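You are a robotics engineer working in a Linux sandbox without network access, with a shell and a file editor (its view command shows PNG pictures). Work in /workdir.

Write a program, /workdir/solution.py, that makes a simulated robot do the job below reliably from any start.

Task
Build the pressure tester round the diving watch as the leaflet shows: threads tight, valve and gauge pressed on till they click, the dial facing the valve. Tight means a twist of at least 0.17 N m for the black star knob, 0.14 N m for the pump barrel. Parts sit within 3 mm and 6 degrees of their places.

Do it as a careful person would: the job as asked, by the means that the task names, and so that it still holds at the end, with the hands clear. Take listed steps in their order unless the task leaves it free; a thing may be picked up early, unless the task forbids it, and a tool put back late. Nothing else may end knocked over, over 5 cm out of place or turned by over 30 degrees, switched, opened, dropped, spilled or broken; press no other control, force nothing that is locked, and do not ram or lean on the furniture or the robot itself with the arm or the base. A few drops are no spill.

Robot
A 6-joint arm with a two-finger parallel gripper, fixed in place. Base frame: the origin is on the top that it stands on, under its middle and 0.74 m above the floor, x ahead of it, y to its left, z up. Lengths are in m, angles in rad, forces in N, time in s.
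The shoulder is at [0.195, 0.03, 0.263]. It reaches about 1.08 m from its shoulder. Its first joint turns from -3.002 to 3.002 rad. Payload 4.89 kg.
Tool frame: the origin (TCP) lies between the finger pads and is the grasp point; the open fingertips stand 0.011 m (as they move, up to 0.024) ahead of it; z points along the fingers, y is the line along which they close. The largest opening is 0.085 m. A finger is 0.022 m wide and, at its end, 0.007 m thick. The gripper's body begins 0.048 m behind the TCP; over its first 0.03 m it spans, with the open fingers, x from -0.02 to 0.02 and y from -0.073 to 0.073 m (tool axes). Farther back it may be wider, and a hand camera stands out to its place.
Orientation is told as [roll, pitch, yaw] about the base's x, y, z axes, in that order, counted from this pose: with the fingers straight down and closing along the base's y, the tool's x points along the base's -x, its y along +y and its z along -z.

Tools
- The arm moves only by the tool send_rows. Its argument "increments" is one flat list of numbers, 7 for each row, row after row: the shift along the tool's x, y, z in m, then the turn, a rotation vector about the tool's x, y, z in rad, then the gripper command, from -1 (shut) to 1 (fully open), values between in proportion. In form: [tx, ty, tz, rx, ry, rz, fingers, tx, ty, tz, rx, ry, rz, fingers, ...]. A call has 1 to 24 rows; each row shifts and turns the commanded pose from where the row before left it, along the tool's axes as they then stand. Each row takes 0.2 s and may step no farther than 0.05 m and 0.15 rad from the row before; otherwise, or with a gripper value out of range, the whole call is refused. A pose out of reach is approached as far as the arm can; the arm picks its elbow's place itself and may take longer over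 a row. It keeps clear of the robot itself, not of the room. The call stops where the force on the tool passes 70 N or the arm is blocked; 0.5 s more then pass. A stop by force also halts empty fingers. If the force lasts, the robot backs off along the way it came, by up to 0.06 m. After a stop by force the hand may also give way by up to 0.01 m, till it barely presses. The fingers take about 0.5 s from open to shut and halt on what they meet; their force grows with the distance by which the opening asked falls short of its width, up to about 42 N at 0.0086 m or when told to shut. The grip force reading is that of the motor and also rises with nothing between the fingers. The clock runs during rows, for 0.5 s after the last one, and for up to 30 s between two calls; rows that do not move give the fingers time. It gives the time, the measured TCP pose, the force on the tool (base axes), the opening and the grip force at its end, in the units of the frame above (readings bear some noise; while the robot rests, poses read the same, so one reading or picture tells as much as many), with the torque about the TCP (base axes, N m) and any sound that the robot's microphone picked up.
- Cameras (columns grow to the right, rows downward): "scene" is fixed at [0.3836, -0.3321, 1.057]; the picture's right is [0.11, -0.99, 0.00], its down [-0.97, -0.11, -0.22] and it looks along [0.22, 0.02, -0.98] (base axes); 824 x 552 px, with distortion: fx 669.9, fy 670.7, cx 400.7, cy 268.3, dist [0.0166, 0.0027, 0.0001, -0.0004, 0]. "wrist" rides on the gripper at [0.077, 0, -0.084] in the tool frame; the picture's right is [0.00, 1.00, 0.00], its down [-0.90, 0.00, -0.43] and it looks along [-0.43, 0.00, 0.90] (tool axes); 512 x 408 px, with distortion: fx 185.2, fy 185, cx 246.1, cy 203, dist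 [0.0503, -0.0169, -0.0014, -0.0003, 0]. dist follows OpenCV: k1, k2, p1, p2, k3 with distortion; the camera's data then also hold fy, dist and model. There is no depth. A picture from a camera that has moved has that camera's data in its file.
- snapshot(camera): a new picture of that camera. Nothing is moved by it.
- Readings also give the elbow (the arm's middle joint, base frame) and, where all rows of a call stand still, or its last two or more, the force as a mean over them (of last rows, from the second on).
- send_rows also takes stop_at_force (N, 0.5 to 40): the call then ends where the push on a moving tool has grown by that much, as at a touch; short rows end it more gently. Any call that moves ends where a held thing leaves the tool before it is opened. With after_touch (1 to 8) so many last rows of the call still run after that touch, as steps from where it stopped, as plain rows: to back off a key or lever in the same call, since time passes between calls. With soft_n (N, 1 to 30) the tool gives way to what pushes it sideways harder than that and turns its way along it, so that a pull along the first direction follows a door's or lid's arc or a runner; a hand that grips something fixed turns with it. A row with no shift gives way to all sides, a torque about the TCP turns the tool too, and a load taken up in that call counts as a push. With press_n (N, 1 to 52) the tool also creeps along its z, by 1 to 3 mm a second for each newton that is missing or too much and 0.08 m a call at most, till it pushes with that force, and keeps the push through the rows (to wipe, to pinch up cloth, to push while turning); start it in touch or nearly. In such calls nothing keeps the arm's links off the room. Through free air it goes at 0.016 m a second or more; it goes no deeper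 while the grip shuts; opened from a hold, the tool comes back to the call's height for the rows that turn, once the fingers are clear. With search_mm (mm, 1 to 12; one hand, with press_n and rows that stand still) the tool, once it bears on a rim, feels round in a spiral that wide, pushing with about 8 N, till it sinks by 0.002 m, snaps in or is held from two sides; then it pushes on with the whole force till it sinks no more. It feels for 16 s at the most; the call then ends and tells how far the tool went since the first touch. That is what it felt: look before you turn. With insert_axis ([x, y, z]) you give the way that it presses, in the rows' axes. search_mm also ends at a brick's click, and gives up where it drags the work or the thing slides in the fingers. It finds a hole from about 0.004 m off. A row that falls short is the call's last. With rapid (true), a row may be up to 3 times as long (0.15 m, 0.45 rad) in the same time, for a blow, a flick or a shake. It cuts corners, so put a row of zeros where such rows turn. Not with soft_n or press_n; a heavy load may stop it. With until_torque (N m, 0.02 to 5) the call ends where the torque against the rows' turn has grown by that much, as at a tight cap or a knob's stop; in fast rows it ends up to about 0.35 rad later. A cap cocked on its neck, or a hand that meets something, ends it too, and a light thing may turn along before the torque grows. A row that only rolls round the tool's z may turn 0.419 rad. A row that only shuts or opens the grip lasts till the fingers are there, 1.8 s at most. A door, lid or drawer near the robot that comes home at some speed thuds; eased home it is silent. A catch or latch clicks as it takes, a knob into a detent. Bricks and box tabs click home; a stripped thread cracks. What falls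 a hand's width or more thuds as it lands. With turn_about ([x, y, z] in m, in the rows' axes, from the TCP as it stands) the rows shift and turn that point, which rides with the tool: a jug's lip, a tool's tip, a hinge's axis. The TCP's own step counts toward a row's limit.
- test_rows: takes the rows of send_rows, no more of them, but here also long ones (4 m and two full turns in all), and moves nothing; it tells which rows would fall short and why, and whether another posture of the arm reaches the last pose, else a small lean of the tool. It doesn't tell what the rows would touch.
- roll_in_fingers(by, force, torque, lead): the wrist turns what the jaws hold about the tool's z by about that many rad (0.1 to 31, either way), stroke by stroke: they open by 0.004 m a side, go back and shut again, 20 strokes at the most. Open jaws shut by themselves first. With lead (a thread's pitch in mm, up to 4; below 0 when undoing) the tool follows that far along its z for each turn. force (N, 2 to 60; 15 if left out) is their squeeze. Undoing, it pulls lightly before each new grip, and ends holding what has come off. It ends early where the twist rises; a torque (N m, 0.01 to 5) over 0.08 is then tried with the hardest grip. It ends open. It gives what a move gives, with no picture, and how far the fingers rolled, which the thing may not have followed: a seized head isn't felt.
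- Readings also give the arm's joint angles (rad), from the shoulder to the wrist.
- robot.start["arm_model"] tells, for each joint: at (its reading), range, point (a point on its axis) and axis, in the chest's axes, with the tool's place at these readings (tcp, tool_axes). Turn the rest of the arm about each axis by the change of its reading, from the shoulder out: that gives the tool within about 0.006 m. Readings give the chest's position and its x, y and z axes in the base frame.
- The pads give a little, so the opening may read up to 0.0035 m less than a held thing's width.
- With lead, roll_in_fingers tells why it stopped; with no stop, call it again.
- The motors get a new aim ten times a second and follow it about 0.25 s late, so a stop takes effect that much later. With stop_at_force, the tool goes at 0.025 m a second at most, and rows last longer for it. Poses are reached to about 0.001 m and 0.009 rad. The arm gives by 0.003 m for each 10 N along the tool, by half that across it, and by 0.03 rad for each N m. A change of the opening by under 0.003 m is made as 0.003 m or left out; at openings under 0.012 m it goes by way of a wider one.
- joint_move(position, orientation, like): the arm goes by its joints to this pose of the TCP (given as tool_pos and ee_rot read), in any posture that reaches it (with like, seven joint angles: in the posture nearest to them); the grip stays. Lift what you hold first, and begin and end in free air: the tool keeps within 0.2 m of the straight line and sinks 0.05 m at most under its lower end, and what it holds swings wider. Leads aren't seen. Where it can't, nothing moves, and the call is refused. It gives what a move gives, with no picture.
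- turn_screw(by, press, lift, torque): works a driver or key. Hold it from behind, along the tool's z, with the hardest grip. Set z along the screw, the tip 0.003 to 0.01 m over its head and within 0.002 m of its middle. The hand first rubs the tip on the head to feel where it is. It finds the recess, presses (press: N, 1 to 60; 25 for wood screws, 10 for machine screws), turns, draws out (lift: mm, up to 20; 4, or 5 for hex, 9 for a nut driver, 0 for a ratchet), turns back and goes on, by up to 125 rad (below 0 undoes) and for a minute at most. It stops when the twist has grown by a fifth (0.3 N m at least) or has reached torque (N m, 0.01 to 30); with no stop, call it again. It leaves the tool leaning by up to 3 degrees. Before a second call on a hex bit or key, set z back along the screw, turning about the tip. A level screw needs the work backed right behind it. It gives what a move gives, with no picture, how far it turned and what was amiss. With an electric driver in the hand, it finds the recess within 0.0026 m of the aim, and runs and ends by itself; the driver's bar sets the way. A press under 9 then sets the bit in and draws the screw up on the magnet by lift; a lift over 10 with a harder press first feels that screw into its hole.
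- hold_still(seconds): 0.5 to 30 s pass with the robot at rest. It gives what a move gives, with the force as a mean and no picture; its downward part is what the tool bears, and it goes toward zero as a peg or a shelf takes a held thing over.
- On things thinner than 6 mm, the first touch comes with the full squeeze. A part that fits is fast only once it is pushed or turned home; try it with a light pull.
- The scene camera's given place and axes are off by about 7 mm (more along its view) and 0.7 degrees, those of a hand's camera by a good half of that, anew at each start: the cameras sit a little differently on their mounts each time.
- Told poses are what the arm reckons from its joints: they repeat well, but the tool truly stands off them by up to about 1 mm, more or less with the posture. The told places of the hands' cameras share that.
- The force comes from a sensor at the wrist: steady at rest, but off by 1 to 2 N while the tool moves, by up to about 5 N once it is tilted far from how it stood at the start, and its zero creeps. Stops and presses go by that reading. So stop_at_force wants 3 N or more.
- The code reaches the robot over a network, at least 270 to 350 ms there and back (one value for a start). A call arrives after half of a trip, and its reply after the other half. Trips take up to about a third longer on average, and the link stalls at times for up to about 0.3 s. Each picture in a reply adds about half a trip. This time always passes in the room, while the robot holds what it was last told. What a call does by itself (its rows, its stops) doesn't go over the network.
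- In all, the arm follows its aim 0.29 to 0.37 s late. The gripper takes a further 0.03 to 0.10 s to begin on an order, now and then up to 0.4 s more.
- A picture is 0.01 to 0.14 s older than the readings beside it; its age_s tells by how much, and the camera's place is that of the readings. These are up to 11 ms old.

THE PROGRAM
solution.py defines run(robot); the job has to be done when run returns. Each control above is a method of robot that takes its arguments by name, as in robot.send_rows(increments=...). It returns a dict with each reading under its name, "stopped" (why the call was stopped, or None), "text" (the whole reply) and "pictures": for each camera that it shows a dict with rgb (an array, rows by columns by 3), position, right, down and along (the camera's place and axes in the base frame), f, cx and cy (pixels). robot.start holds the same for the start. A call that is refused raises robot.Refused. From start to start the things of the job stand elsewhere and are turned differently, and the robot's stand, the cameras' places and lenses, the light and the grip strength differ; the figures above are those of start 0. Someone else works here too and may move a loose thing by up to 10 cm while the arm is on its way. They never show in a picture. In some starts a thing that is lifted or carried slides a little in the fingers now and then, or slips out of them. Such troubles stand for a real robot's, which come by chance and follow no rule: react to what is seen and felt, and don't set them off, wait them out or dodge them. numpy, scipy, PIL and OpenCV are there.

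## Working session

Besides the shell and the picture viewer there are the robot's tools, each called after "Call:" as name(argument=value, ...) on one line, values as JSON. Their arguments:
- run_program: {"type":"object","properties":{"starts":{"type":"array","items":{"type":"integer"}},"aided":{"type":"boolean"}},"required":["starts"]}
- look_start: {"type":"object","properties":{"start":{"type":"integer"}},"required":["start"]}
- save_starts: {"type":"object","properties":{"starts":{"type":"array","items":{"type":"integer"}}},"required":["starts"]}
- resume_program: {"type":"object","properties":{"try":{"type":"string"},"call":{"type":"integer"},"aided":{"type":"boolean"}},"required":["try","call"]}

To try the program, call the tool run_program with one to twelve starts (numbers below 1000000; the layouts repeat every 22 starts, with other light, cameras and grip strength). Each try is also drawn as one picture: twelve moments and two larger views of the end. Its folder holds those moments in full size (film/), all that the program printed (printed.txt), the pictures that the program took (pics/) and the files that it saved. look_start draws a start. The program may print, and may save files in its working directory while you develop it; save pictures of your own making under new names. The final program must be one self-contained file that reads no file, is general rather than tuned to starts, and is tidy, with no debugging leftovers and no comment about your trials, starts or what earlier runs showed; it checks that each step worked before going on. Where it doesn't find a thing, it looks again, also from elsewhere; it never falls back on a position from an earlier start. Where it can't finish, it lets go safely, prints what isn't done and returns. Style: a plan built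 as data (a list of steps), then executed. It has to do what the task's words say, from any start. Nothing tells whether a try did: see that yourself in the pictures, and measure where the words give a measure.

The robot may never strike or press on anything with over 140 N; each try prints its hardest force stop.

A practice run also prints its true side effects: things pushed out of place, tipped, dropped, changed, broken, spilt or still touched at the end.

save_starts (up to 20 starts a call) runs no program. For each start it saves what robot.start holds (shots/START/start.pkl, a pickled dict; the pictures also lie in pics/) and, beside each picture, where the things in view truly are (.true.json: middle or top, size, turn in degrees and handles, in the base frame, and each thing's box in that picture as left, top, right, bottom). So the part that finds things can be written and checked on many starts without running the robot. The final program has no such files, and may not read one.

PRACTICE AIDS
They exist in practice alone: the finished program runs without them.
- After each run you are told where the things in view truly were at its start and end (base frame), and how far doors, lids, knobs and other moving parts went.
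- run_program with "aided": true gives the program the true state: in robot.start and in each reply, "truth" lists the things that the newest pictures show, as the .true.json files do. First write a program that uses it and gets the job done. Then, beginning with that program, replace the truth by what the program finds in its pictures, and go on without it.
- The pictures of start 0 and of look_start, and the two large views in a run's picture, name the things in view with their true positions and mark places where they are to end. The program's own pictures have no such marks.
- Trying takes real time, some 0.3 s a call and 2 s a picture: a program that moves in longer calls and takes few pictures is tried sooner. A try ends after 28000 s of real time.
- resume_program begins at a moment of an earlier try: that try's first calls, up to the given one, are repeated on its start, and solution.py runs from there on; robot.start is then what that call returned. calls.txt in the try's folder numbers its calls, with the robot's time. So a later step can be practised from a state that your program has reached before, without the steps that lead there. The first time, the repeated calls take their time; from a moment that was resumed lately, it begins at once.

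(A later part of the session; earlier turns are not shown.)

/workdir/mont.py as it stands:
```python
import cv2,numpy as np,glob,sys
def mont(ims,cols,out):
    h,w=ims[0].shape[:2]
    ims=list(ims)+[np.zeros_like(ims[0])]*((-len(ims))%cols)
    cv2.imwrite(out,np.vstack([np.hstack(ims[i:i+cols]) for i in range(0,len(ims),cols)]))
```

```bash
cd /workdir && cat src/25_arm.py src/30_parts.py
```

```text
# ---------------------------------------------------------------- moving the arm

GIVE = np.array([0.00015, 0.00015, 0.0003])
FAST, CARRY, SLOW = 0.045, 0.03, 0.008
NEUTRAL_JOINTS = np.array([[pan, lift, bend, lift + bend, np.pi / 2, 0] for pan in np.arange(-1.7, 1.7, 0.45)
                           for lift, bend in ((0.15, 1.7), (0.45, 1.35))])


class Lost(Trouble):
    """The held part has left the fingers."""


class Arm:
    """Sends motions and keeps the latest readings."""

    def __init__(self, robot):
        self.robot = robot
        self.asked = WIDEST
        self.rest_force = np.zeros(3)
        self.note(robot.start)

    def note(self, reply):
        self.reply = reply
        self.pose = frame(Rotation.from_euler("xyz", reply["ee_rot"]).as_matrix(), reply["tool_pos"]) @ DOWN
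        self.joints = np.delete(reply["joint angles"], 2)
        self.opening = reply["opening"]
        self.grip_force = reply["gripper_force"]
        self.force = np.array(reply.get("mean force", reply["wrist_force"]))
        return reply

    @property
    def load(self):
        """The force on the tool, less what it read when last in free air."""
        return self.force - self.rest_force

    @property
    def aim(self):
        """The commanded pose, which lies beyond the measured one by what the arm gives under load."""
        if norm(self.load) < 3:
            return self.pose
        return self.pose @ shift(-GIVE * (self.pose[:3, :3].T @ self.load))

    def tare(self):
        self.rest_force = self.force

    def rows(self, steps):
        fingers = np.full((len(steps), 1), np.clip(2 * self.asked / WIDEST - 1, -1, 1))
        return np.hstack([steps, fingers]).ravel().tolist()

    def send(self, steps, **options):
        """Runs rows, and says whether a force or twist stopped them."""
        for first in range(0, len(steps), 24):
            reply = self.note(self.robot.send_rows(increments=self.rows(steps[first:first + 24]), **options))
            if reply["stopped"] and "left the tool" in reply["stopped"]:
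                raise Lost("the part slipped out of the fingers")
            if reply["stopped"]:
                return True
            if any(key.startswith("out of reach") for key in reply):
                raise Trouble("a pose was out of reach")
        return False

    def wait(self, rows=1, **options):
        return self.send(np.zeros((rows, 6)), **options)

    def grip(self, opening):
        self.asked = float(np.clip(opening, 0, WIDEST))
        self.wait()

    def steps_to(self, goal, pace):
        start = self.aim
        size = max(norm(goal[:3, 3] - start[:3, 3]) / pace, norm(to_step(inverse(start) @ goal)[3:]) / min(0.14, 8 * pace))
        poses = along(start, goal, int(size) + 2)
        return to_step(inverse(poses[:-1]) @ poses[1:])

    def line(self, goal, pace=SLOW, **options):
        return self.send(self.steps_to(goal, pace), **options)

    def settle(self, goal, within=0.25 * MM):
        """Takes out what is left between the measured pose and the goal."""
        for _ in range(3):
            error = to_step(inverse(self.pose) @ goal)
            if norm(error[:3]) < within and norm(error[3:]) < 12 * within:
                return
            self.send(np.vstack([self.steps_to(goal, SLOW), np.zeros(6)]))

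    def accepts(self, poses):
        """Whether the robot itself finds this way within reach."""
        poses = np.concatenate([self.pose[None], poses])
        poses = poses[np.unique(np.linspace(0, len(poses) - 1, 25).round().astype(int))]
        try:
            reply = self.robot.test_rows(increments=self.rows(to_step(inverse(poses[:-1]) @ poses[1:])))
        except self.robot.Refused:
            return False
        return "would fall short" not in reply

    def follow(self, poses, pace):
        """Runs through closely spaced poses, easing in and out."""
        poses = np.concatenate([self.aim[None], poses])
        steps = to_step(inverse(poses[:-1]) @ poses[1:])
        length = np.concatenate([[0], np.cumsum(np.maximum(norm(steps[:, :3]) / pace, norm(steps[:, 3:]) / (3 * pace)) + 1e-6)])
        strides = np.ones(int(length[-1]) + 3)
        strides[[0, -2, -1]] = 0.5, 0.6, 0.2
        marks = np.interp(np.cumsum(strides) / strides.sum() * length[-1], length, np.arange(len(poses)))
        index = np.minimum(marks.astype(int), len(steps) - 1)
        stops = np.concatenate([poses[:1], poses[index] @ from_step(steps[index] * (marks - index)[:, None])])
        if self.send(to_step(inverse(stops[:-1]) @ stops[1:])):
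            raise Trouble("the arm met something on its way")


def joint_way(start, end):
    return np.linspace(start, end, int(np.abs((end - start) * (1.6, 1.6, 1.2, 0.8, 0.8, 0.35)).max() / 0.04) + 2)


def find_way(start, goal, points, world, barred=()):
    """Joint angles along a clear way for the arm and for points that ride on the tool, or None."""
    ends = np.stack([start, goal])
    poses = links(ends)[0]
    lifts = [shift(Z * height) @ poses for height in (0.04, 0.09, 0.15, 0.22)]
    backs = [poses @ shift(-Z * depth) for depth in (0.05, 0.12)]
    neutral = np.concatenate([NEUTRAL_JOINTS + np.eye(6)[5] * roll for roll in ends[:, 5]])
    nodes = np.concatenate([joints_for(np.concatenate(lifts + backs)), neutral])
    nodes = np.concatenate([ends, nodes[arm_room(nodes, world) > 0.008]])
    wanted, spare = 0.025, 0.008
    end_room, end_arm_room = room_for(points, poses, world, wanted), arm_room(ends, world, spare)

    def is_clear(a, b):
        way = joint_way(nodes[a], nodes[b])
        tool = links(way)[0]
        off_end = norm(tool[:, None, :3, 3] - poses[:, :3, 3])
        if np.any(arm_room(way, world) < np.minimum(spare, (end_arm_room - 0.004 + 0.05 * off_end).min(1))):
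            return False
        need = np.minimum(wanted, (end_room - 0.002 + 0.1 * off_end).min(1))
        return np.all(room_for(points, tool, world, 2 * wanted) >= need)

    cost = norm((nodes[:, None] - nodes) * (1.5, 1.5, 1, 0.5, 0.5, 0.3)) + 0.15
    queue, done = [(0, 0, (0,))], set()
    while queue:
        _, spent, route = heapq.heappop(queue)
        node = route[-1]
        if node in done or route[-2:] in barred or (len(route) > 1 and not is_clear(*route[-2:])):
            continue
        if node == 1:
            return route, np.concatenate([joint_way(nodes[a], nodes[b])[1:] for a, b in zip(route, route[1:])])
        done.add(node)
        for other in set(range(len(nodes))) - done:
            total = spent + cost[node, other]
            heapq.heappush(queue, (total + (other != 1) * cost[other, 1], total, route + (other,)))
    return None


def travel(arm, goal, world, carried=np.zeros((0, 3))):
    """Takes the tool through free air to a pose."""
    points = np.concatenate([hand_points(arm.opening), carried])
    target, barred = joints_for(goal)[0], set()
    for _ in range(4):
        way = None if np.isnan(target).any() else find_way(joints_for(arm.pose)[0], target, points, world, barred)
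        if way is None:
            break
        route, joints = way
        poses = links(joints)[0]
        if arm_room(joints, Solid()).min() > 0.02 or arm.accepts(poses):
            arm.follow(poses, CARRY if len(carried) else FAST)
            arm.tare()
            return
        barred.add(route[-2:] if len(barred) % 2 == 0 else route[:2])
    raise Trouble("no clear way for the arm")
# ---------------------------------------------------------------- the things' shapes
# A part's z is the axis along which it goes on, and its origin is the middle of its lower end.

ROD_CIRCLE, ROD_ANGLES = 46, np.array([90, 210, 330]) * DEG
STUD_X, VALVE_Y = 98.1, -25.7

BASE = union([block(BLUE, (-64, 124.5), (-61.3, 56.5), (1, 22)),
              tube(METAL, 25.1, 22, 31, bore=4.2), tube(BLACK, 4.2, 22, 22.5),
              tube(METAL, 11.8, 22, 25.4, x=STUD_X), tube(METAL, 5, 25.4, 33.4, x=STUD_X),
              copies(tube(STEEL, 2.7, 22, 133, x=ROD_CIRCLE) + tube(METAL, 4.8, 22, 25.6, x=ROD_CIRCLE), ROD_ANGLES)])
RING = tube(BLACK, 30, 1.5, 3.5, bore=25.2)
STAND = union([tube(BLACK, 4, 0, 9), tube(BLACK, 8.6, 9, 12), tube(BLACK, 6, 12, 33), tube(BLACK, 18, 33, 38.3)])
WATCH = union([tube(METAL, 14.2, 0, 3.5), tube(METAL, 16.7, 3.5, 10), tube(BLACK, 16.7, 10, 12.8, bore=13.9),
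               tube(DIAL, 13.9, 10, 12.5), block(METAL, (-1.8, 1.8), (-20, -16.5), (4.7, 8.3)),
               copies(union([block(METAL, (13, 20), (8.5, 10.7), (3.5, 8)), block(METAL, (13, 20), (-10.7, -8.5), (3.5, 8)),
                             block(METAL, (18.3, 19.7), (-8.5, 8.5), (4, 5.4))]), (0, np.pi))])
CYLINDER = tube(GLASS, 29.5, 0, 80, bore=26.5)
LIP_SEAL = tube(ORANGE, 24.3, 0, 5.8, bore=19.9) + tube(ORANGE, 29.9, 5.8, 12, bore=19.9)
LID = union([tube(METAL, 34, 0, 9), tube(METAL, 11.9, 9, 25), tube(BRASS, 3.5, 25, 34),
             tube(BRASS, 5.4, 9, 12, y=VALVE_Y), tube(BRASS, 2.9, 12, 19.5, y=VALVE_Y),
             copies(block(METAL, (28, ROD_CIRCLE - 3), (-10.1, 10.1), (0, 9))
                    + tube(METAL, 10.1, 0, 9, bore=2.9, x=ROD_CIRCLE), ROD_ANGLES)])
KNOB = union([tube(BRASS, 7, 0, 5, bore=2.8), tube(BLACK, 10.9, 5, 15.4, bore=2.7),
              copies(tube(BLACK, 4.5, 5, 15.4, x=7.9), round_about(6))])
VALVE = tube(BRASS, 5.8, 0, 14) + tube(RED, 6.8, 14, 24.6)
GAUGE = tube(BRASS, 7.8, 0, 21, bore=4.5) + union([tube(BLACK, 24.8, -9, 7.5), tube(METAL, 24.8, 7.5, 9.5, bore=22),
                                                   tube(WHITE, 22, 7.5, 9)]).at(shift(43.9 * MM * Z) @ turn(X, np.pi / 2))
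BARREL = union([tube(BRASS, 11.7, 0, 13, bore=5), tube(BRASS, 10.9, 13, 77.7, bore=8.5), tube(BRASS, 12.7, 77.7, 92, bore=8.5)])
PLUNGER = union([tube(WHITE, 7.6, 0, 12.5), tube(WHITE, 5.5, 12.5, 17), tube(STEEL, 3, 17, 60.5), tube(BLACK, 7.8, 60.5, 68),
                 tube(BLACK, 10, 68, 72.5), tube(RED, 13.8, 72.5, 89.3)])

SEAL_BOARD = union([block(WOOD, (-96, 96), (-139.7, 139.7), (0, 8)), tube(WOOD, 18, 8, 15, bore=15, x=-53.5, y=-5.5),
                    tube(WOOD, 8.2, 8, 19, bore=4.5, x=41.5, y=-11.3)]
                   + [block(WOOD, (-96, -18), (y - 3, y + 3), (8, 16)) for y in (-82.8, -107)])
PUMP_BOARD = union([block(WOOD, (-96, 96), (-139.7, 139.7), (0, 8)), tube(WOOD, 17, 8, 17.5, x=-12.2, y=-80),
                    tube(WOOD, 11, 8, 44, bore=8.5, x=46.5, y=96.5)]
                   + [tube(WOOD, 3.2, 8, 17, x=x, y=y) for x, y in ((-55, 25), (-55.5, 103), (58, 10))])
KNOB_BOARD = block(WOOD, (-90, 90), (-29.7, 29.7), (0, 8))
GEAR_BOARD = block(WOOD, (-88, 88), (-139, 139), (0, 8))
GEARS = union([block(BRASS, (18, 84), (-130, 130), (8, 62))]
              + [tube(BRASS, radius, 8, 45, x=-47, y=y) + tube(BRASS, 8, 45, 62, x=-47, y=y)
                 for y, radius in ((-98, 32), (-18, 23), (48, 18), (102, 17))])
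LEAFLET = block(WHITE, (-211, 211), (0, 303), (-4, 0)).at(turn(X, 60 * DEG))
LEAFLET_FOOT = (block(WHITE, (-210, 210), (3, 96), (-1, 0)) + block(BLUE, (67, 174), (14, 82), (0, 0.4))).at(turn(X, 60 * DEG))


def tilts(direction, *degrees):
    """A direction, and others all round it at the given angles."""
    rings = [turn(Z, round_about(int(round(np.sin(angle * DEG) * 24)))) @ turn(Y, angle * DEG) for angle in degrees]
    return np.concatenate([swing(Z, direction) @ ring for ring in [np.eye(4)[None]] + rings])[:, :3, 2]


ANY_WAY_UP = turn(Y, np.arange(0, 181, 15) * DEG)[:, :3, 2]
UPRIGHT = Z[None]


@dataclass(eq=False)
class Kind:
    """A sort of thing: its shape, which of its directions may point up, and the heights on which it may rest."""
    name: str
    solid: Solid
    ups: np.ndarray
    folds: int = 0
    floors: tuple = (0, 8)
    turns: int = 24
    grain: float = 4 * MM


base = Kind("tester base", BASE, UPRIGHT, 1, (0,), 48, 8 * MM)
leaflet = Kind("leaflet", LEAFLET_FOOT, UPRIGHT, 1, (0,), 90, 12 * MM)
seal_board = Kind("seal board", SEAL_BOARD, UPRIGHT, 1, (0,), 72, 8 * MM)
pump_board = Kind("pump board", PUMP_BOARD, UPRIGHT, 1, (0,), 72, 8 * MM)
knob_board = Kind("knob board", KNOB_BOARD, UPRIGHT, 1, (0,), 72, 8 * MM)
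gear_board = Kind("gear board", GEAR_BOARD, UPRIGHT, 1, (0,), 72, 8 * MM)
ring = Kind("black seal ring", RING, ANY_WAY_UP[:3], floors=(0, 8, 16, 24))
stand = Kind("watch stand", STAND, ANY_WAY_UP)
watch = Kind("diving watch", WATCH, np.vstack([tilts(Z, 16, 32), tilts(-Z, 20)]), 1)
cylinder = Kind("clear cylinder", CYLINDER, ANY_WAY_UP[[0, 1, 5, 6]])
lip_seal = Kind("orange lip seal", LIP_SEAL, ANY_WAY_UP[[0, 1, 2, 10, 11, 12]])
lid = Kind("chamber lid", LID, tilts(Z, 14), 1, turns=36)
knob = Kind("black star knob", KNOB, ANY_WAY_UP, 6)
valve = Kind("red bleed valve", VALVE, ANY_WAY_UP)
gauge = Kind("pressure gauge", GAUGE, np.vstack([tilts(Y, 16), tilts(-Y, 16), tilts(Z, 16), [X, -X]]), 1)
barrel = Kind("pump barrel", BARREL, ANY_WAY_UP[[0, 5, 6, 7, 12]], turns=36)
plunger = Kind("pump plunger", PLUNGER, ANY_WAY_UP[[0, 5, 6, 7, 12]], turns=36)
```

```bash
cd /workdir && cat src/40_view.py src/45_search.py
```

```text
# ---------------------------------------------------------------- pictures

# Shades of each colour: log(red / green), log(blue / green) and log brightness, then the spread of each.
SHADES = [(MAT, -.14, -.18, .1, .02, .02, .25), (MAT, -.13, -.19, -.4, .03, .03, .3),
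          (WOOD, .17, -.27, .1, .025, .035, .25), (WOOD, .2, -.32, -.5, .04, .06, .35),
          (NOTHING, -.06, -.21, 0, .035, .02, .3), (NOTHING, .02, -.235, 0, .035, .022, .3), (NOTHING, .09, -.255, 0, .035, .025, .3),
          (BLUE, -.19, .23, -.15, .06, .05, .25), (BLUE, -.16, .13, -.7, .06, .07, .3), (BLUE, -.1, .13, .15, .04, .04, .15),
          (BLACK, .02, -.01, -.95, .045, .05, .3), (BLACK, .02, 0, -.45, .03, .035, .2),
          (BLACK, .09, -.12, -.65, .04, .05, .2), (BLACK, -.05, -.08, -.65, .035, .04, .2),
          (METAL, .01, 0, .25, .03, .035, .3), (METAL, .02, -.03, -.3, .06, .06, .3),
          (BRASS, .22, -.64, -.25, .08, .08, .35), (BRASS, .1, -.45, .2, .05, .11, .25), (BRASS, .03, -.15, .5, .03, .1, .1),
          (RED, .85, -.1, -.45, .14, .07, .35), (RED, .55, -.12, -.3, .15, .06, .4),
          (ORANGE, .61, -.38, -.2, .05, .04, .25), (ORANGE, .6, -.37, -.9, .08, .07, .3),
          (GLASS, -.19, -.13, -.1, .025, .025, .2), (GLASS, -.1, -.125, -.1, .035, .028, .2),
          (GLASS, -.02, -.145, -.1, .035, .028, .2), (GLASS, .06, -.18, -.1, .035, .025, .2),
          (DIAL, -.13, .15, -.5, .07, .07, .35), (DIAL, -.03, .04, .1, .04, .04, .35),
          (STEEL, -.03, -.02, -.2, .12, .14, .35),
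          (WHITE, .03, -.04, .4, .03, .04, .25), (WHITE, .04, -.08, -.05, .05, .05, .25)]
SHADE_LOW, SHADE_STEP, SHADE_COUNT = np.array([-.6, -1.1, -2]), np.array([.02, .02, .1]), (90, 90, 28)
MAT_COLOUR = np.array([0.85, 1, 0.81])
WHITE_LEVEL = 25000


@lru_cache(None)
def likeness_table():
    """For every shade, how well it fits each colour: from -1 to 1, stored as 0 to 200."""
    axes = [low + step * (np.arange(count) + 0.5) for low, step, count in zip(SHADE_LOW, SHADE_STEP, SHADE_COUNT)]
    density, count = np.zeros((13,) + SHADE_COUNT, np.float32), np.zeros(13)
    for colour, *numbers in SHADES:
        bells = [np.exp(-0.5 * ((axis - mean) / width) ** 2) / width for axis, mean, width in zip(axes, numbers, numbers[3:])]
        density[colour] += np.einsum("i,j,k->ijk", *bells)
        count[colour] += 1
    density = density.reshape(13, -1).T / count
    share = np.where(np.isin(np.arange(13), (MAT, WOOD, 12)), 0.12, 0.03)
    odds = np.log((density[:, :12] + 1) / (density @ share + 1.5)[:, None])
    return np.round(np.clip(odds, -2, 2) * 50 + 100).astype(np.uint8)


def shade_index(samples):
    logs = np.log(samples.astype(np.float32) / WHITE_LEVEL + 0.15)
    shades = (logs[..., 0] - logs[..., 1], logs[..., 2] - logs[..., 1], logs.mean(-1))
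    return np.ravel_multi_index([((s - low) / step).astype(int) for s, low, step in zip(shades, SHADE_LOW, SHADE_STEP)],
                                SHADE_COUNT, mode="clip")


def likeness(samples, colours):
    return likeness_table()[shade_index(samples), colours] / 100 - 1


class Camera:
    """What is learnt about a camera on the way: how it truly sits on its mount, and how it shows the mat."""

    def __init__(self):
        self.error = np.eye(4)
        self.mat = np.array([140.0, 165, 135])


class View:
    """A picture, freed of distortion and colour cast, and the pose from which it was taken."""

    def __init__(self, picture, camera, tool=None, opening=WIDEST, held=Solid()):
        self.camera, self.tool, self.opening, self.held = camera, tool, opening, held
        self.focal, self.middle = picture["f"], np.array([picture["cx"], picture["cy"]])
        lens = np.array([[self.focal, 0, self.middle[0]], [0, picture["fy"], self.middle[1]], [0, 0, 1]])
        ideal = np.array([[self.focal, 0, self.middle[0]], [0, self.focal, self.middle[1]], [0, 0, 1]])
        self.size = picture["rgb"].shape[1::-1]
        maps = cv2.initUndistortRectifyMap(lens, np.array(picture["dist"], float), None, ideal, self.size, cv2.CV_32FC1)
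        self.filled = ((maps[0] > 1) & (maps[0] < self.size[0] - 2) & (maps[1] > 1) & (maps[1] < self.size[1] - 2))[::2, ::2]
        image = cv2.GaussianBlur(picture["rgb"].astype(np.float32), (0, 0), 0.6)
        some = image[::3, ::3].reshape(-1, 3)
        green = some[(some[:, 1] > 1.07 * some[:, [0, 2]].max(1)) & (some[:, 1] > 90)]
        if len(green) > 0.03 * len(some):
            camera.mat = np.median(green, 0)
        image = cv2.remap(image, *maps, cv2.INTER_CUBIC) * (WHITE_LEVEL * MAT_COLOUR / camera.mat)
        self.image = np.clip(image, 0, 65535).astype(np.uint16)
        axes = np.stack([picture["right"], picture["down"], picture["along"]], 1)
        self.told = frame(Rotation.from_matrix(axes).as_matrix(), picture["position"])
        self.depths = {}

    @property
    def pose(self):
        return self.told @ self.camera.error

    @property
    def eye(self):
        return self.pose[:3, 3]

    def project(self, points):
        """The pixels and depths of points."""
        local = (points - self.eye) @ self.pose[:3, :3]
        return self.focal * local[..., :2] / np.maximum(local[..., 2:], 1e-3) + self.middle, local[..., 2]

    def rays(self, pixels):
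        flat = (pixels - self.middle) / self.focal
        return np.concatenate([flat, np.ones_like(flat[..., :1])], -1) @ self.pose[:3, :3].T

    def grid(self):
        """Every second pixel."""
        return np.stack(np.meshgrid(*map(np.arange, self.filled.shape[::-1])), -1) * 2 + 0.5

    def free_depths(self):
        """How far the camera sees, at the grid's pixels, before the robot or what it holds gets in the way."""
        key = (self.held, tuple(np.round(self.camera.error[:3, 3] / MM)))
        if key not in self.depths:
            robot = ROBOT_PLATE if self.tool is None else ROBOT_PLATE + (gripper(self.opening) + self.held).at(self.tool)
            depths = np.where(self.filled, np.minimum(robot.cast(self.eye, self.rays(self.grid()))[0], 9), 0)
            self.depths = {key: ndimage.minimum_filter(depths, 3, mode="constant")}
        return self.depths[key]

    def free_depth(self, pixels):
        index = np.clip(pixels // 2, 0, np.array(self.filled.shape[::-1]) - 1).astype(int)
        return self.free_depths()[index[..., 1], index[..., 0]]

    def sees(self, points):
        pixels, depth = self.project(points)
        return (depth > 0.02) & (depth < self.free_depth(pixels))

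    def sample(self, pixels):
        return cv2.remap(self.image, pixels.astype(np.float32), None, cv2.INTER_LINEAR).astype(np.float32)


# ---------------------------------------------------------------- fitting shapes to pictures

@dataclass
class Match:
    """How the edges of a shape lie against those in a picture."""
    points: np.ndarray
    pieces: np.ndarray
    slopes: np.ndarray
    offsets: np.ndarray
    weights: np.ndarray
    clear: np.ndarray


def match_edges(view, solid, pose, reach, others=Solid()):
    """Looks for the solid's edges in the picture, up to reach pixels from where they are expected."""
    eye = spot(inverse(pose), view.eye)
    points, ways, pieces = solid.outline(eye, solid.spacing)
    seen = view.sees(apply(pose, points))
    points, ways, pieces = points[seen], ways[seen], pieces[seen]
    around = others.between(view.eye, pose[:3, 3], solid.extent).at(inverse(pose))
    scene = solid + around[around.colours != GLASS]
    seen = scene[scene.colours != GLASS].cast(eye, points - eye)[0] > 1 - 0.8 * MM / norm(points - eye)
    points, ways, pieces = points[seen], ways[seen], pieces[seen]
    if not len(points):
        return None
    to_camera = inverse(view.pose) @ pose
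    local, ways = apply(to_camera, points), ways @ to_camera[:3, :3].T
    flat = local[:, :2] / local[:, 2:]
    ahead = ways[:, :2] - flat * ways[:, 2:]
    across = unit(ahead)[:, ::-1] * (1, -1)
    slopes = np.hstack([across, -(across * flat).sum(1, keepdims=True)]) * view.focal / local[:, 2:]
    steps = np.arange(-2 * reach - 3, 2 * reach + 4) / 2
    pixels = (view.focal * flat + view.middle)[:, None] + steps[:, None] * across[:, None]
    profile = sum(view.sample(pixels + side * unit(ahead)[:, None]) for side in (-1, 0, 1)) / 3

    change = (profile[:, 2:] - profile[:, :-2]) / WHITE_LEVEL
    grey = change.mean(-1, keepdims=True)
    contrast = norm(grey + (change - grey) * np.where(solid.colours[pieces] == GLASS, 4, 2)[:, None, None])
    before, here, after = contrast[:, 1:-3], contrast[:, 2:-2], contrast[:, 3:-1]

    beside = view.rays(pixels[:, 2 * reach + 3 + np.array([-2, 2])]) @ pose[:3, :3]
    first, second = solid.colour_of(solid.cast(eye, beside)[1]).T
    agreement = 1
    for own, other, side in ((first, second, profile[:, :-6]), (second, first, profile[:, 6:])):
        fits = np.where((own == NOTHING)[:, None], 0.4 - 0.6 * likeness(side, other[:, None]), likeness(side, own[:, None]))
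        agreement = agreement * np.clip(0.65 + 0.55 * fits, 0.15, 1)

    strength = np.where((here > before) & (here >= after), here ** 2 / (here ** 2 + 0.06 ** 2), 0) * agreement
    steps = steps[3:-3]
    best = np.arange(len(points)), (strength * here ** 0.3 * np.exp(-0.7 * (steps / reach) ** 2)).argmax(1)
    offsets = steps[best[1]] + 0.25 * (after - before)[best] / np.maximum((2 * here - before - after)[best], 1e-6)
    clear = np.minimum(norm(ahead) * 1.5, 1) * np.where(first == second, 0.25, 1)
    return Match(points, pieces, slopes, np.where(strength[best] > 0, offsets, 0), strength[best] * clear, clear)


def spread_of(shift_mm, turn_deg):
    """The information matrix for a pose that is known to so much along and about its axes."""
    return np.diag(np.concatenate([np.broadcast_to(shift_mm, 3) * MM, np.broadcast_to(turn_deg, 3) * DEG]) ** -2.0)


LOOSE = spread_of(5, 8)
MOUNT = spread_of(4, 0.5)


def fit(views, solid, pose, reaches=(5, 4, 3, 2, 2), known=LOOSE, others=Solid(), camera=None):
    """The pose at which the solid's edges fit the pictures best. A camera's mount is corrected with it."""
    prior = pose
    for reach in reaches:
        rows, offsets, weights = [np.zeros((0, 12))], [np.zeros(0)], [np.zeros(0)]
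        for view in views:
            match = match_edges(view, solid, pose, reach, others)
            if match:
                to_camera = inverse(view.pose) @ pose
                own = match.slopes @ to_camera[:3, :3]
                mount = -np.hstack([match.slopes, np.cross(apply(to_camera, match.points), match.slopes)])
                rows.append(np.hstack([own, np.cross(match.points, own), mount * (view.camera is camera)]))
                offsets.append(match.offsets)
                weights.append(match.weights)
        rows, offsets, weights = np.concatenate(rows), np.concatenate(offsets), np.concatenate(weights)
        held = block_diag(known, MOUNT)
        pull = -held @ np.concatenate([to_step(inverse(prior) @ pose), to_step(camera.error if camera else np.eye(4))])
        step = np.zeros(12)
        for width in np.array([1.5, 0.9, 0.6, 0.45]) * reach:
            trust = weights / (1 + ((offsets - rows @ step) / width) ** 2) ** 2
            step = np.linalg.solve((rows.T * trust) @ rows + held, rows.T @ (trust * offsets) + pull)
        pose = pose @ from_step(step[:6])
        if camera:
            camera.error = camera.error @ from_step(step[6:])
    return pose


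def edge_score(views, solid, pose, others=Solid()):
    """The share of the solid's edges that the pictures show where they should be."""
    matches = [match for match in (match_edges(view, solid, pose, 2, others) for view in views) if match]
    found = sum((match.weights * np.exp(-match.offsets ** 2)).sum() for match in matches)
    return found / (sum(match.clear.sum() for match in matches) + 5)


def colour_score(views, solid, pose, others=Solid()):
    """How well the pictures show the solid's colours inside its outline, and others just outside: -1 to 1."""
    placed, inside, outside = solid.at(pose), [], []
    for view in views:
        pixels = view.project(apply(pose, solid.edges(solid.spacing)[0]))[0]
        low, high = np.maximum(pixels.min(0) - 5, 0), np.minimum(pixels.max(0) + 5, view.size)
        if np.any(high - low < 8):
            continue
        stride = max(1, np.sqrt(np.prod(high - low)) / 45)
        grid = np.stack(np.meshgrid(*[np.arange(a, b, stride) for a, b in zip(low, high)]), -1)
        rays = view.rays(grid)
        depth, piece = placed.cast(view.eye, rays)
        if np.all(piece == NOTHING):
            continue
        gap, nearest = ndimage.distance_transform_edt(piece == NOTHING, return_indices=True)
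        around = others.between(view.eye, pose[:3, 3], solid.extent)
        cover = np.minimum(around[around.colours != GLASS].cast(view.eye, rays)[0], view.free_depth(grid))
        seen = depth[tuple(nearest)] < cover + 2 * MM
        fits = likeness(view.sample(grid), solid.colours[piece[tuple(nearest)]])
        inside.extend(fits[seen & (gap == 0)])
        outside.extend(-fits[seen & (gap * stride > 1.5) & (gap <= max(1.5, 4 / stride))])
    return 0.65 * np.sum(inside) / (len(inside) + 20) + 0.35 * np.sum(outside) / (len(outside) + 20)


def score(views, solid, pose, others=Solid()):
    return (edge_score(views, solid, pose, others) + colour_score(views, solid, pose, others)) / 2
# ---------------------------------------------------------------- searching the pictures

class Volume:
    """A block of space in which each cell knows how well the pictures show it in each colour."""

    def __init__(self, views, origin, low, high, grain, masked=Solid()):
        self.views, self.grain = views, grain
        self.corner = origin @ shift(low)
        self.shape = tuple(np.ceil((np.array(high) - low) / grain).astype(int)[::-1] + 1)
        self.shades = [shade_index(view.image) for view in views]
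        self.planes = [self.warps(view, masked) for view in views]
        self.known = {}

    def warps(self, view, masked):
        """For each level of cells: the map from cells to pixels, and how well the camera sees each cell."""
        to_camera = (inverse(view.pose) @ self.corner)[:3] * ([self.grain] * 3 + [1])
        to_pixels = np.array([[view.focal, 0, view.middle[0]], [0, view.focal, view.middle[1]], [0, 0, 1]]) @ to_camera
        depth = to_camera[2, 0] * np.arange(self.shape[2]) + to_camera[2, 1] * np.arange(self.shape[1])[:, None]
        hidden = masked.cast(view.eye, view.rays(view.grid()))[1] != NOTHING
        depths, planes = np.where(ndimage.binary_dilation(hidden), 0, view.free_depths()), []
        for level in range(self.shape[0]):
            warp = np.stack([to_pixels[:, 0], to_pixels[:, 1], to_pixels[:, 2] * level + to_pixels[:, 3]], 1)
            free = self.warped(depths, np.diag([0.5, 0.5, 1]) @ warp)
            away = depth + warp[2, 2]
            planes.append((warp, np.where((away > 0.02) & (away < free), np.minimum(view.focal / away, 1500) ** 2 / 1e4, 0).astype(np.uint8)))
        return planes

    def warped(self, image, warp):
        return cv2.warpPerspective(image, warp, self.shape[:0:-1], flags=cv2.INTER_LINEAR | cv2.WARP_INVERSE_MAP)

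    def places(self, colour):
        """The middles of the lowest level's cells that have a colour."""
        return apply(self.corner, np.argwhere(self.cells(colour)[:1] > 30)[:, ::-1] * self.grain)

    def cells(self, colour):
        if colour not in self.known:
            total, count = np.zeros((2,) + self.shape, np.float32)
            for shades, planes in zip(self.shades, self.planes):
                image = np.take(likeness_table()[:, colour], shades) / np.float32(100) - 1
                for level, (warp, seen) in enumerate(planes):
                    total[level] += self.warped(image, warp) * seen
                    count[level] += seen
            self.known[colour] = np.round(100 * total / (count + 5)).astype(np.int8)
        return self.known[colour]


@lru_cache(None)
def patterns(kind):
    """For each way that a kind of thing may lie: its pose, and points on it and round it with colours and weights."""
    found, random = [], np.random.default_rng(0)
    for up in kind.ups:
        pose = swing(up, Z) @ shift(-kind.solid.middle)
        pose = shift(-Z * kind.solid.at(pose).bounds()[0][:, 2].min()) @ pose
        solid = kind.solid.at(pose)
        reach = np.abs(solid.bounds())[..., :2].max() + 2.5 * kind.grain
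        grid = np.stack(np.meshgrid(*[np.linspace(-reach, reach, 48)] * 2, solid.middle[2:]), -1)[:, :, 0]
        points, colours = [], []
        for way in -tilts(Z, 25)[::-2]:
            depth, piece = solid.cast(grid - way, np.broadcast_to(way, grid.shape))
            hit = piece != NOTHING
            points.extend(grid[hit] + (depth[hit, None] - 1) * way)
            colours.extend(solid.colours[piece[hit]])
        gap, nearest = ndimage.distance_transform_edt(~hit, return_indices=True)
        rim = np.abs(gap * 2 * reach / 47 - 1.6 * kind.grain) < 0.6 * kind.grain
        points, colours = np.array(points)[np.not_equal(colours, STEEL)], np.array(colours)[np.not_equal(colours, STEEL)]
        on, off = random.permutation(len(points))[:90], random.permutation(rim.sum())[:45]
        anchor = np.argmax([np.sum(colours[norm(points - point) < 1.5 * kind.grain] == colour) * np.mean(colours == colour)
                            for point, colour in zip(points[on], colours[on])])
        on[[0, anchor]] = on[[anchor, 0]]
        halo = (grid + Z * (1 - depth[tuple(nearest)])[..., None])[rim][off]
        weights = np.bincount(colours[on])[colours[on]] ** -0.35
        found.append((pose, np.vstack([points[on], halo]), np.append(colours[on], solid.colours[piece[tuple(nearest)]][rim][off]),
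                      np.append(0.65 * weights / weights.sum(), np.full(len(off), -0.35 / len(off)))))
    return found


def guesses(volume, kind, count, allowed=None):
    """Rough poses of a kind of thing in a volume, the likeliest first."""
    found, shape = [], np.array(volume.shape[::-1])
    for (pose, points, colours, weights), floor in itertools.product(patterns(kind), kind.floors):
        angles = round_about(1 if kind.folds != 1 and abs(pose[2, 2]) > 0.99 else kind.turns)
        pose, points = shift(Z * floor * MM) @ pose, points + Z * (floor * MM - volume.corner[2, 3])
        offsets = np.round(apply(turn(Z, angles), points) / volume.grain).astype(int)
        offsets[..., 2] = np.clip(offsets[..., 2], 0, shape[2] - 1)
        anchors = np.argwhere(volume.cells(colours[0])[offsets[0, 0, 2]] > 0)[:, ::-1]
        turned = np.repeat(np.arange(len(angles)), len(anchors))
        places = (anchors - offsets[:, :1, :2]).reshape(-1, 2)
        total = np.zeros(len(places))
        for number, (colour, weight) in enumerate(zip(colours, weights)):
            x, y = np.clip(places + offsets[turned, number, :2], 0, shape[:2] - 1).T
            total += volume.cells(colour)[offsets[0, number, 2], y, x] * (weight / 100)
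            if number in (5, 15, 40):
                keep = total > (-0.25 if number < 40 else 0) * weights[:number + 1].sum()
                places, turned, total = places[keep], turned[keep], total[keep]
        table = volume.corner @ shift(-Z * volume.corner[2, 3])
        poses = table @ shift(np.pad(places * volume.grain, ((0, 0), (0, 1)))[total > 0]) @ turn(Z, angles)[turned[total > 0]] @ pose
        found.append((total[total > 0], poses))
    totals, poses = (np.concatenate(column) for column in zip(*found))
    if allowed is not None:
        totals = totals * allowed(poses)
    best = []
    while len(best) < count and len(totals) and totals.max() > 0:
        best.append((totals.max(), poses[totals.argmax()]))
        keep = ~alike(kind, poses, best[-1][1])
        totals, poses = totals[keep], poses[keep]
    return best


def centre(kind, poses):
    return spot(poses, kind.solid.middle)


def alike(kind, poses, pose, angle=35 * DEG):
    """Whether poses are much the same as a pose."""
    near = norm(centre(kind, poses) - centre(kind, pose)) < 8 * kind.solid.spacing
    near &= poses[..., :3, 2] @ pose[:3, 2] > np.cos(angle)
    return near & (poses[..., :3, 0] @ pose[:3, 0] > np.cos(angle)) if kind.folds == 1 else near


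def best_views(views, point, count, radius=0.02):
    """The views that show the space round a point largest."""
    probes = point + radius * np.vstack([np.zeros(3), X, -X, Y, -Y])
    merit = [view.sees(probes).mean() ** 2 * view.focal / norm(point - view.eye) for view in views]
    return [views[i] for i in np.argsort(merit)[::-1][:count] if merit[i] > 0]


def refine(views, kind, pose, others=Solid(), reaches=(5, 3, 2, 2)):
    """A rough pose made exact, with its score."""
    known = spread_of((15, 15, 0.5), (0.1, 0.1, 8)) if kind.ups is UPRIGHT else LOOSE
    centred = kind.solid.centred
    results = []
    for angle in (0, np.pi / kind.folds) if kind.folds > 1 else (0,):
        start = pose @ turn(Z, angle) @ shift(kind.solid.middle)
        fitted = fit(views, centred, start, reaches, known, others)
        results.append((score(views, centred, fitted, others), fitted @ shift(-kind.solid.middle)))
    return max(results, key=lambda result: result[0])
```

```bash
cd /workdir && ls exp runs shots/16 shots/16/pics && cat shots/16/pics/*scene.true.json | head -c 6000; cat exp/dev.py
```

```text
exp:
bundle.py
collect.py
colours.pkl
dev.py
fixed.pkl
head.py
kin.py
plane.py
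reach.py
reach2.py
reach3.py
rect.py
show.py
t1.py
t10.py
t11.py
t12.py
t2.py
t3.py
t4.py
t5.py
t6.py
t7.py
t8.py
t9.py

runs:
003_start12
004_start12
005_start12
005_start20
005_start4
006_start12
007_start36
008_start1
008_start10
008_start12
008_start34
008_start5
008_start56
009_start0
009_start1
009_start10
009_start2
009_start3
009_start4
009_start5
009_start6
009_start7
009_start8
009_start9
010_start16
011_start16

shots/16:
pics
start.pkl

shots/16/pics:
000_scene.json
000_scene.png
000_scene.true.json
000_wrist.json
000_wrist.png
000_wrist.true.json
{"time_s": 0.0, "things": [{"name": "tester base", "centre": [0.578, -0.244, 0.067], "size": [0.19, 0.12, 0.133], "yaw": -46.0, "tilt": 0, "foot_top_z": [0.0, 0.133], "box": [350, 245, 491, 362]}, {"name": "black seal ring", "centre": [0.361, -0.064, 0.019], "size": [0.061, 0.059, 0.005], "yaw": -45.0, "tilt": 0, "foot_top_z": [0.016, 0.021], "box": [199, 296, 242, 338]}, {"name": "watch stand", "centre": [0.534, -0.074, 0.028], "size": [0.037, 0.037, 0.039], "yaw": 56.0, "tilt": 0, "foot_top_z": [0.008, 0.047], "box": [307, 228, 332, 253]}, {"name": "diving watch", "centre": [0.398, 0.078, 0.007], "size": [0.041, 0.037, 0.013], "yaw": 3.0, "tilt": 0, "foot_top_z": [0.0, 0.013], "box": [171, 222, 202, 248]}, {"name": "clear cylinder", "centre": [0.387, -0.291, 0.04], "size": [0.06, 0.058, 0.08], "yaw": 107.0, "tilt": 0, "foot_top_z": [0.0, 0.08], "box": [310, 395, 360, 452]}, {"name": "orange lip seal", "centre": [0.479, -0.134, 0.014], "size": [0.061, 0.059, 0.012], "yaw": -139.0, "tilt": 0, "foot_top_z": [0.008, 0.02], "box": [296, 280, 339, 321]}, {"name": "chamber lid", "centre": [0.81, -0.432, 0.025], "size": [0.1, 0.09, 0.034], "yaw": 71.0, "tilt": 0, "foot_top_z": [0.008, 0.042], "box": [602, 267, 675, 330]},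 {"name": "pump plunger", "centre": [0.843, -0.248, 0.053], "size": [0.028, 0.028, 0.09], "yaw": -147.0, "tilt": 0, "foot_top_z": [0.008, 0.098], "box": [549, 169, 576, 211]}, {"name": "black star knob", "centre": [0.474, -0.342, 0.008], "size": [0.025, 0.025, 0.016], "yaw": -4.0, "tilt": 0, "foot_top_z": [0.0, 0.016], "box": [402, 404, 422, 424]}, {"name": "black star knob", "centre": [0.759, -0.137, 0.008], "size": [0.025, 0.025, 0.016], "yaw": -23.0, "tilt": 0, "foot_top_z": [0.0, 0.016], "box": [454, 180, 472, 198]}, {"name": "black star knob", "centre": [0.726, -0.098, 0.008], "size": [0.025, 0.025, 0.016], "yaw": -165.0, "tilt": 0, "foot_top_z": [0.0, 0.016], "box": [422, 175, 438, 193]}, {"name": "pressure gauge", "centre": [0.813, -0.29, 0.018], "size": [0.05, 0.02, 0.069], "yaw": 148.0, "tilt": 90, "foot_top_z": [0.008, 0.028], "box": [542, 211, 579, 258]}, {"name": "red bleed valve", "centre": [0.678, -0.485, 0.007], "size": [0.014, 0.014, 0.025], "yaw": -99.0, "tilt": 86, "foot_top_z": [-0.004, 0.017], "box": [583, 387, 604, 404]}, {"name": "pump barrel", "centre": [0.976, -0.294, 0.017], "size": [0.026, 0.025, 0.092], "yaw": -71.0, "tilt": 84, "foot_top_z": [0.0, 0.034], "box": [619, 146, 657, 201]}, {"name": "seal board", "centre": [0.467, -0.036, 0.01], "size": [0.192, 0.28, 0.019], "yaw": -45.0, "tilt": 0, "foot_top_z": [0.0, 0.019], "box": [189, 172, 345, 358]}, {"name": "pressure tester leaflet", "centre": [0.821, 0.0, 0.133], "size": [0.42, 0.193, 0.265], "yaw": -45.0, "tilt": 0, "foot_top_z": [0.0, 0.265], "box": [284, -16, 603, 171]}]}import sys; sys.path.insert(0,'/workdir')
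from lib import *
import pickle,time,glob
from mont import mont
np.set_printoptions(precision=2,suppress=True,linewidth=200)
def load(path):
    d=pickle.load(open(path,'rb')); cam=Camera(); sc=Camera()
    for l in d['log']:
        l['view']=View(l['pic'],cam,l['pose'],l['opening']) if l['cam']=='wrist' else View(l['pic'],sc)
    d['cam']=cam; d['scene']=sc; d['T']={t['name']:t for t in d['start']['truth']}
    return d
def base_truth(d):
    t=d['T']['tester base']; return shift(np.array(t['centre'])*[1,1,0])@turn(Z,t['yaw']*DEG)@shift([-0.0303,0.0024,0])
def bgr(view): return np.clip(view.image[...,::-1]*(165/WHITE_LEVEL),0,255).astype(np.uint8)
def overlay(view,items,centre=None,half=None,size=400,reach=2):
    if centre is None:
        s,p=items[0]; lo,hi=s.at(p).bounds(); centre=(lo.min(0)+hi.max(0))/2; half=half or norm(hi.max(0)-lo.min(0))*0.6
    c,dep=view.project(centre); k=size/(2*half*view.focal/dep)
    M=np.array([[k,0,size/2-k*c[0]],[0,k,size/2-k*c[1]]])
    im=cv2.warpAffine(bgr(view),M,(size,size),flags=cv2.INTER_CUBIC)
    for s,p in items:
        m=match_edges(view,s,p,reach)
        if m is None: continue
        px=view.project(apply(p,m.points))[0]*k+M[:,2]
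        for q,w,o in zip(px,m.weights,m.offsets):
            cv2.circle(im,(int(round(q[0]*8)),int(round(q[1]*8))),8,(0,255,0) if w>0.1 and abs(o)<0.7 else (255,0,255),-1,cv2.LINE_AA,3)
    return im

def calibrated(s,run='009'):
    import os
    d=load(f'runs/{run}_start{s}/data.pkl'); f=f'runs/{run}_start{s}/cal.pkl'
    if os.path.exists(f): d['cam'].error,d['scene'].error,d['base']=pickle.load(open(f,'rb'))
    else:
        V=[l['view'] for l in d['log'] if l['cam']=='wrist']; K=spread_of((5,5,0.3),(0.05,0.05,2))
        B=fit(V[:6],BASE,base_truth(d),(10,8,6,4,3),known=K,camera=d['cam']); d['base']=fit(V,BASE,B,(3,2,2),known=K,camera=d['cam'])
        pickle.dump((d['cam'].error,d['scene'].error,d['base']),open(f,'wb'))
    d['V']=[l['view'] for l in d['log'] if l['cam']=='wrist']
    return d
SOL={'black seal ring':RING,'watch stand':STAND,'diving watch':WATCH,'clear cylinder':CYLINDER,'orange lip seal':LIP_SEAL,'chamber lid':LID,'pump plunger':PLUNGER,'black star knob':KNOB,'pressure gauge':GAUGE,'red bleed valve':VALVE,'pump barrel':BARREL}
def middle(s):
    p=s.skin(0.002); return (p.min(0)+p.max(0))/2
```

```bash
cd /workdir && cat exp/collect.py exp/t9.py exp/t10.py
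```

```text
import pickle
def run(robot):
    arm=Arm(robot); log=[]
    T={t['name']:t for t in robot.start['truth']}
    def snap(tag,cam='wrist'):
        r=robot.snapshot(camera=cam); log.append(dict(tag=tag,cam=cam,pic=r['pictures'][cam],pose=arm.pose,opening=arm.opening,truth=r['truth']))
    c=np.array(T['tester base']['centre'])*[1,1,0]
    a=np.arctan2(c[1],c[0])/DEG
    th=(-90 if a<-45 else -45 if a<0 else 0 if a<40 else 45)*DEG
    B=shift(c)@turn(Z,th)
    world=block(WOOD,(-2000,2000),(-2000,2000),(-50,0))+union([block(WOOD,(-600,600),(-300,300),(0,110)),block(WOOD,(-100,100),(-100,100),(0,135)),bar(WHITE,(0,240,0),(0,380,270),X,500,20),block(WHITE,(-2000,2000),(450,500),(0,1500))]).at(B)
    def view(tag,p,yaw,tilt):
        cands=np.array([B@shift(np.array(p)+[du,dv,dz])@turn(Z,yaw+np.pi/2+dy)@turn(Y,tilt)@DOWN for du in (0,0.05,0.1,0.15) for dv in (0,0.05,0.1) for dz in (0,0.05) for dy in (0,0.25,-0.25)])
        cost=np.array([du+dv+dz+abs(dy)*0.1 for du in (0,0.05,0.1,0.15) for dv in (0,0.05,0.1) for dz in (0,0.05) for dy in (0,0.25,-0.25)])
        ok=(arm_room(joints_for(cands),world)>0.012)&(room_for(hand_points(0.085),cands,world,0.03)>0.015)
        for i in np.argsort(cost):
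            if ok[i]:
                try: travel(arm,cands[i],world); snap(tag); return
                except Trouble as e: print(tag,e); return
    try:
        for yaw,tilt in ((0,0),(-90,0),(-180,0),(90,0),(45,-25),(-45,25)):
            view('base',(0,0,0.17),yaw*DEG,tilt*DEG)
        for v,us in ((-0.08,(-0.36,-0.18,0,0.18,0.36)),(0.14,(0.36,0.18,0,-0.18,-0.36))):
            for u in us: view('survey',(u,v,0.2),0,0)
        snap('end','scene')
    finally: pickle.dump(dict(log=log,start=robot.start,B=B),open('data.pkl','wb'))
from dev import *
KINDS={k.name:k for k in (ring,stand,watch,cylinder,lip_seal,lid,knob,valve,gauge,barrel,plunger)}
R=pickle.load(open('exp/fixed.pkl','rb'))
for s in map(int,sys.argv[1:]):
    d=calibrated(s); t=time.time(); V=d['V']; r=R[s]; N=r['leaflet']@shift([0,-0.2475,0])
    mask=LEAFLET.at(r['leaflet'])+GEARS.at(r['gear board'])+BASE[:5].at(d['base'])
    fixed=mask+BASE.at(d['base'])
    vol=Volume(V,N,(-0.48,-0.27,0.002),(0.42,0.36,0.11),0.004,mask); print(s,'vol',round(time.time()-t,1))
    TT={}
    for l in d['log']:
        for n in KINDS:
            x=[t for t in l['truth'] if t['name']==n]
            if len(x)>=len(TT.get(n,[])): TT[n]=x
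    for n,k in KINDS.items():
        t=time.time(); G=guesses(vol,k,12 if k is knob else 5,lambda P:fixed.distance(centre(k,P),0.01)>0.003); t1=time.time()-t; o=''
        C=np.array([x['centre'] for x in TT[n]])
        for q,p in G:
            vs=best_views(V,centre(k,p),4); sc,p2=refine(vs,k,p,fixed); e=norm(C-centre(k,p2))/MM
            o+=f' {q*100:.0f}/{sc*100:.0f}'+(f'[{e.min():.0f},{angle_between(p2[:3,2],Z)/DEG:.0f}]' if e.min()<25 else '')
        print(' ',n.split()[-1],[x['tilt'] for x in TT[n]],f'{t1:.1f}s',o)
from bundle import *
C=[];R={};CB={}
for s in range(11):
    d=calibrated(s); t=time.time(); V=d['V']; B=d['B']
    vol=Volume(V,shift(B[:3,3]),(-0.7,-0.7,0.006),(0.7,0.7,0.1),0.012)
    w=vol.places(WOOD)-B[:3,3]; back=unit(w[norm(w)<0.3].mean(0)); print((B[:3,:3].T@back).round(2),end=' ')
    G=guesses(vol,leaflet,3,lambda P:(P[:,:3,1]@back>0.2)&(abs(spot(inverse(P),B[:3,3])[:,1]+0.29)<0.09)&(abs(spot(inverse(P),B[:3,3])[:,0])<0.13))
    o=f'{s} {time.time()-t:.1f}'; best=[]
    for q,p in G:
        sc,p2=refine(V,leaflet,p,reaches=(12,8,5,3,2)); r=inverse(B)@p2; o+=f' | {q:.2f} {sc:.2f} {r[:2,3]/MM} {heading(r)/DEG:.1f}'; best.append((sc,p2))
    L=max(best,key=lambda x:x[0])[1]; print(o); C.append(dict(views=V,pose=L,known=spread_of((15,15,.3),(.05,.05,3))))
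    N=L@shift([0,-0.2475,0]); vol=Volume(V,N,(-0.56,-0.3,0.008),(0.66,0.33,0.008),0.008); o='   '; R[s]=dict(leaflet=L)
    for k,(x,y) in ((seal_board,(-224,68)),(pump_board,(224,68)),(knob_board,(0,133)),(gear_board,(465,68))):
        def ok(P):
            r=inverse(N)@P; return (norm(r[:,:2,3]-np.array([x,y])*MM)<0.13)&(r[:,0,0]>0.7)
        G=guesses(vol,k,3,ok); best=[refine(V,k,p,reaches=(8,5,3,2)) for q,p in G]
        if not best: o+=' | none'; continue
        sc,p2=max(best,key=lambda x:x[0]); r=inverse(N)@p2; o+=f' | {G[0][0]:.2f} {sc:.2f} {(r[:2,3]/MM).round()} {heading(r)/DEG:.1f}'; R[s][k.name]=p2; CB.setdefault(k.name,[]).append(dict(views=V,pose=p2,known=spread_of((15,15,.3),(.05,.05,3))))
    print(o,round(time.time()-t,1))
pickle.dump(R,open('exp/fixed.pkl','wb'))
```

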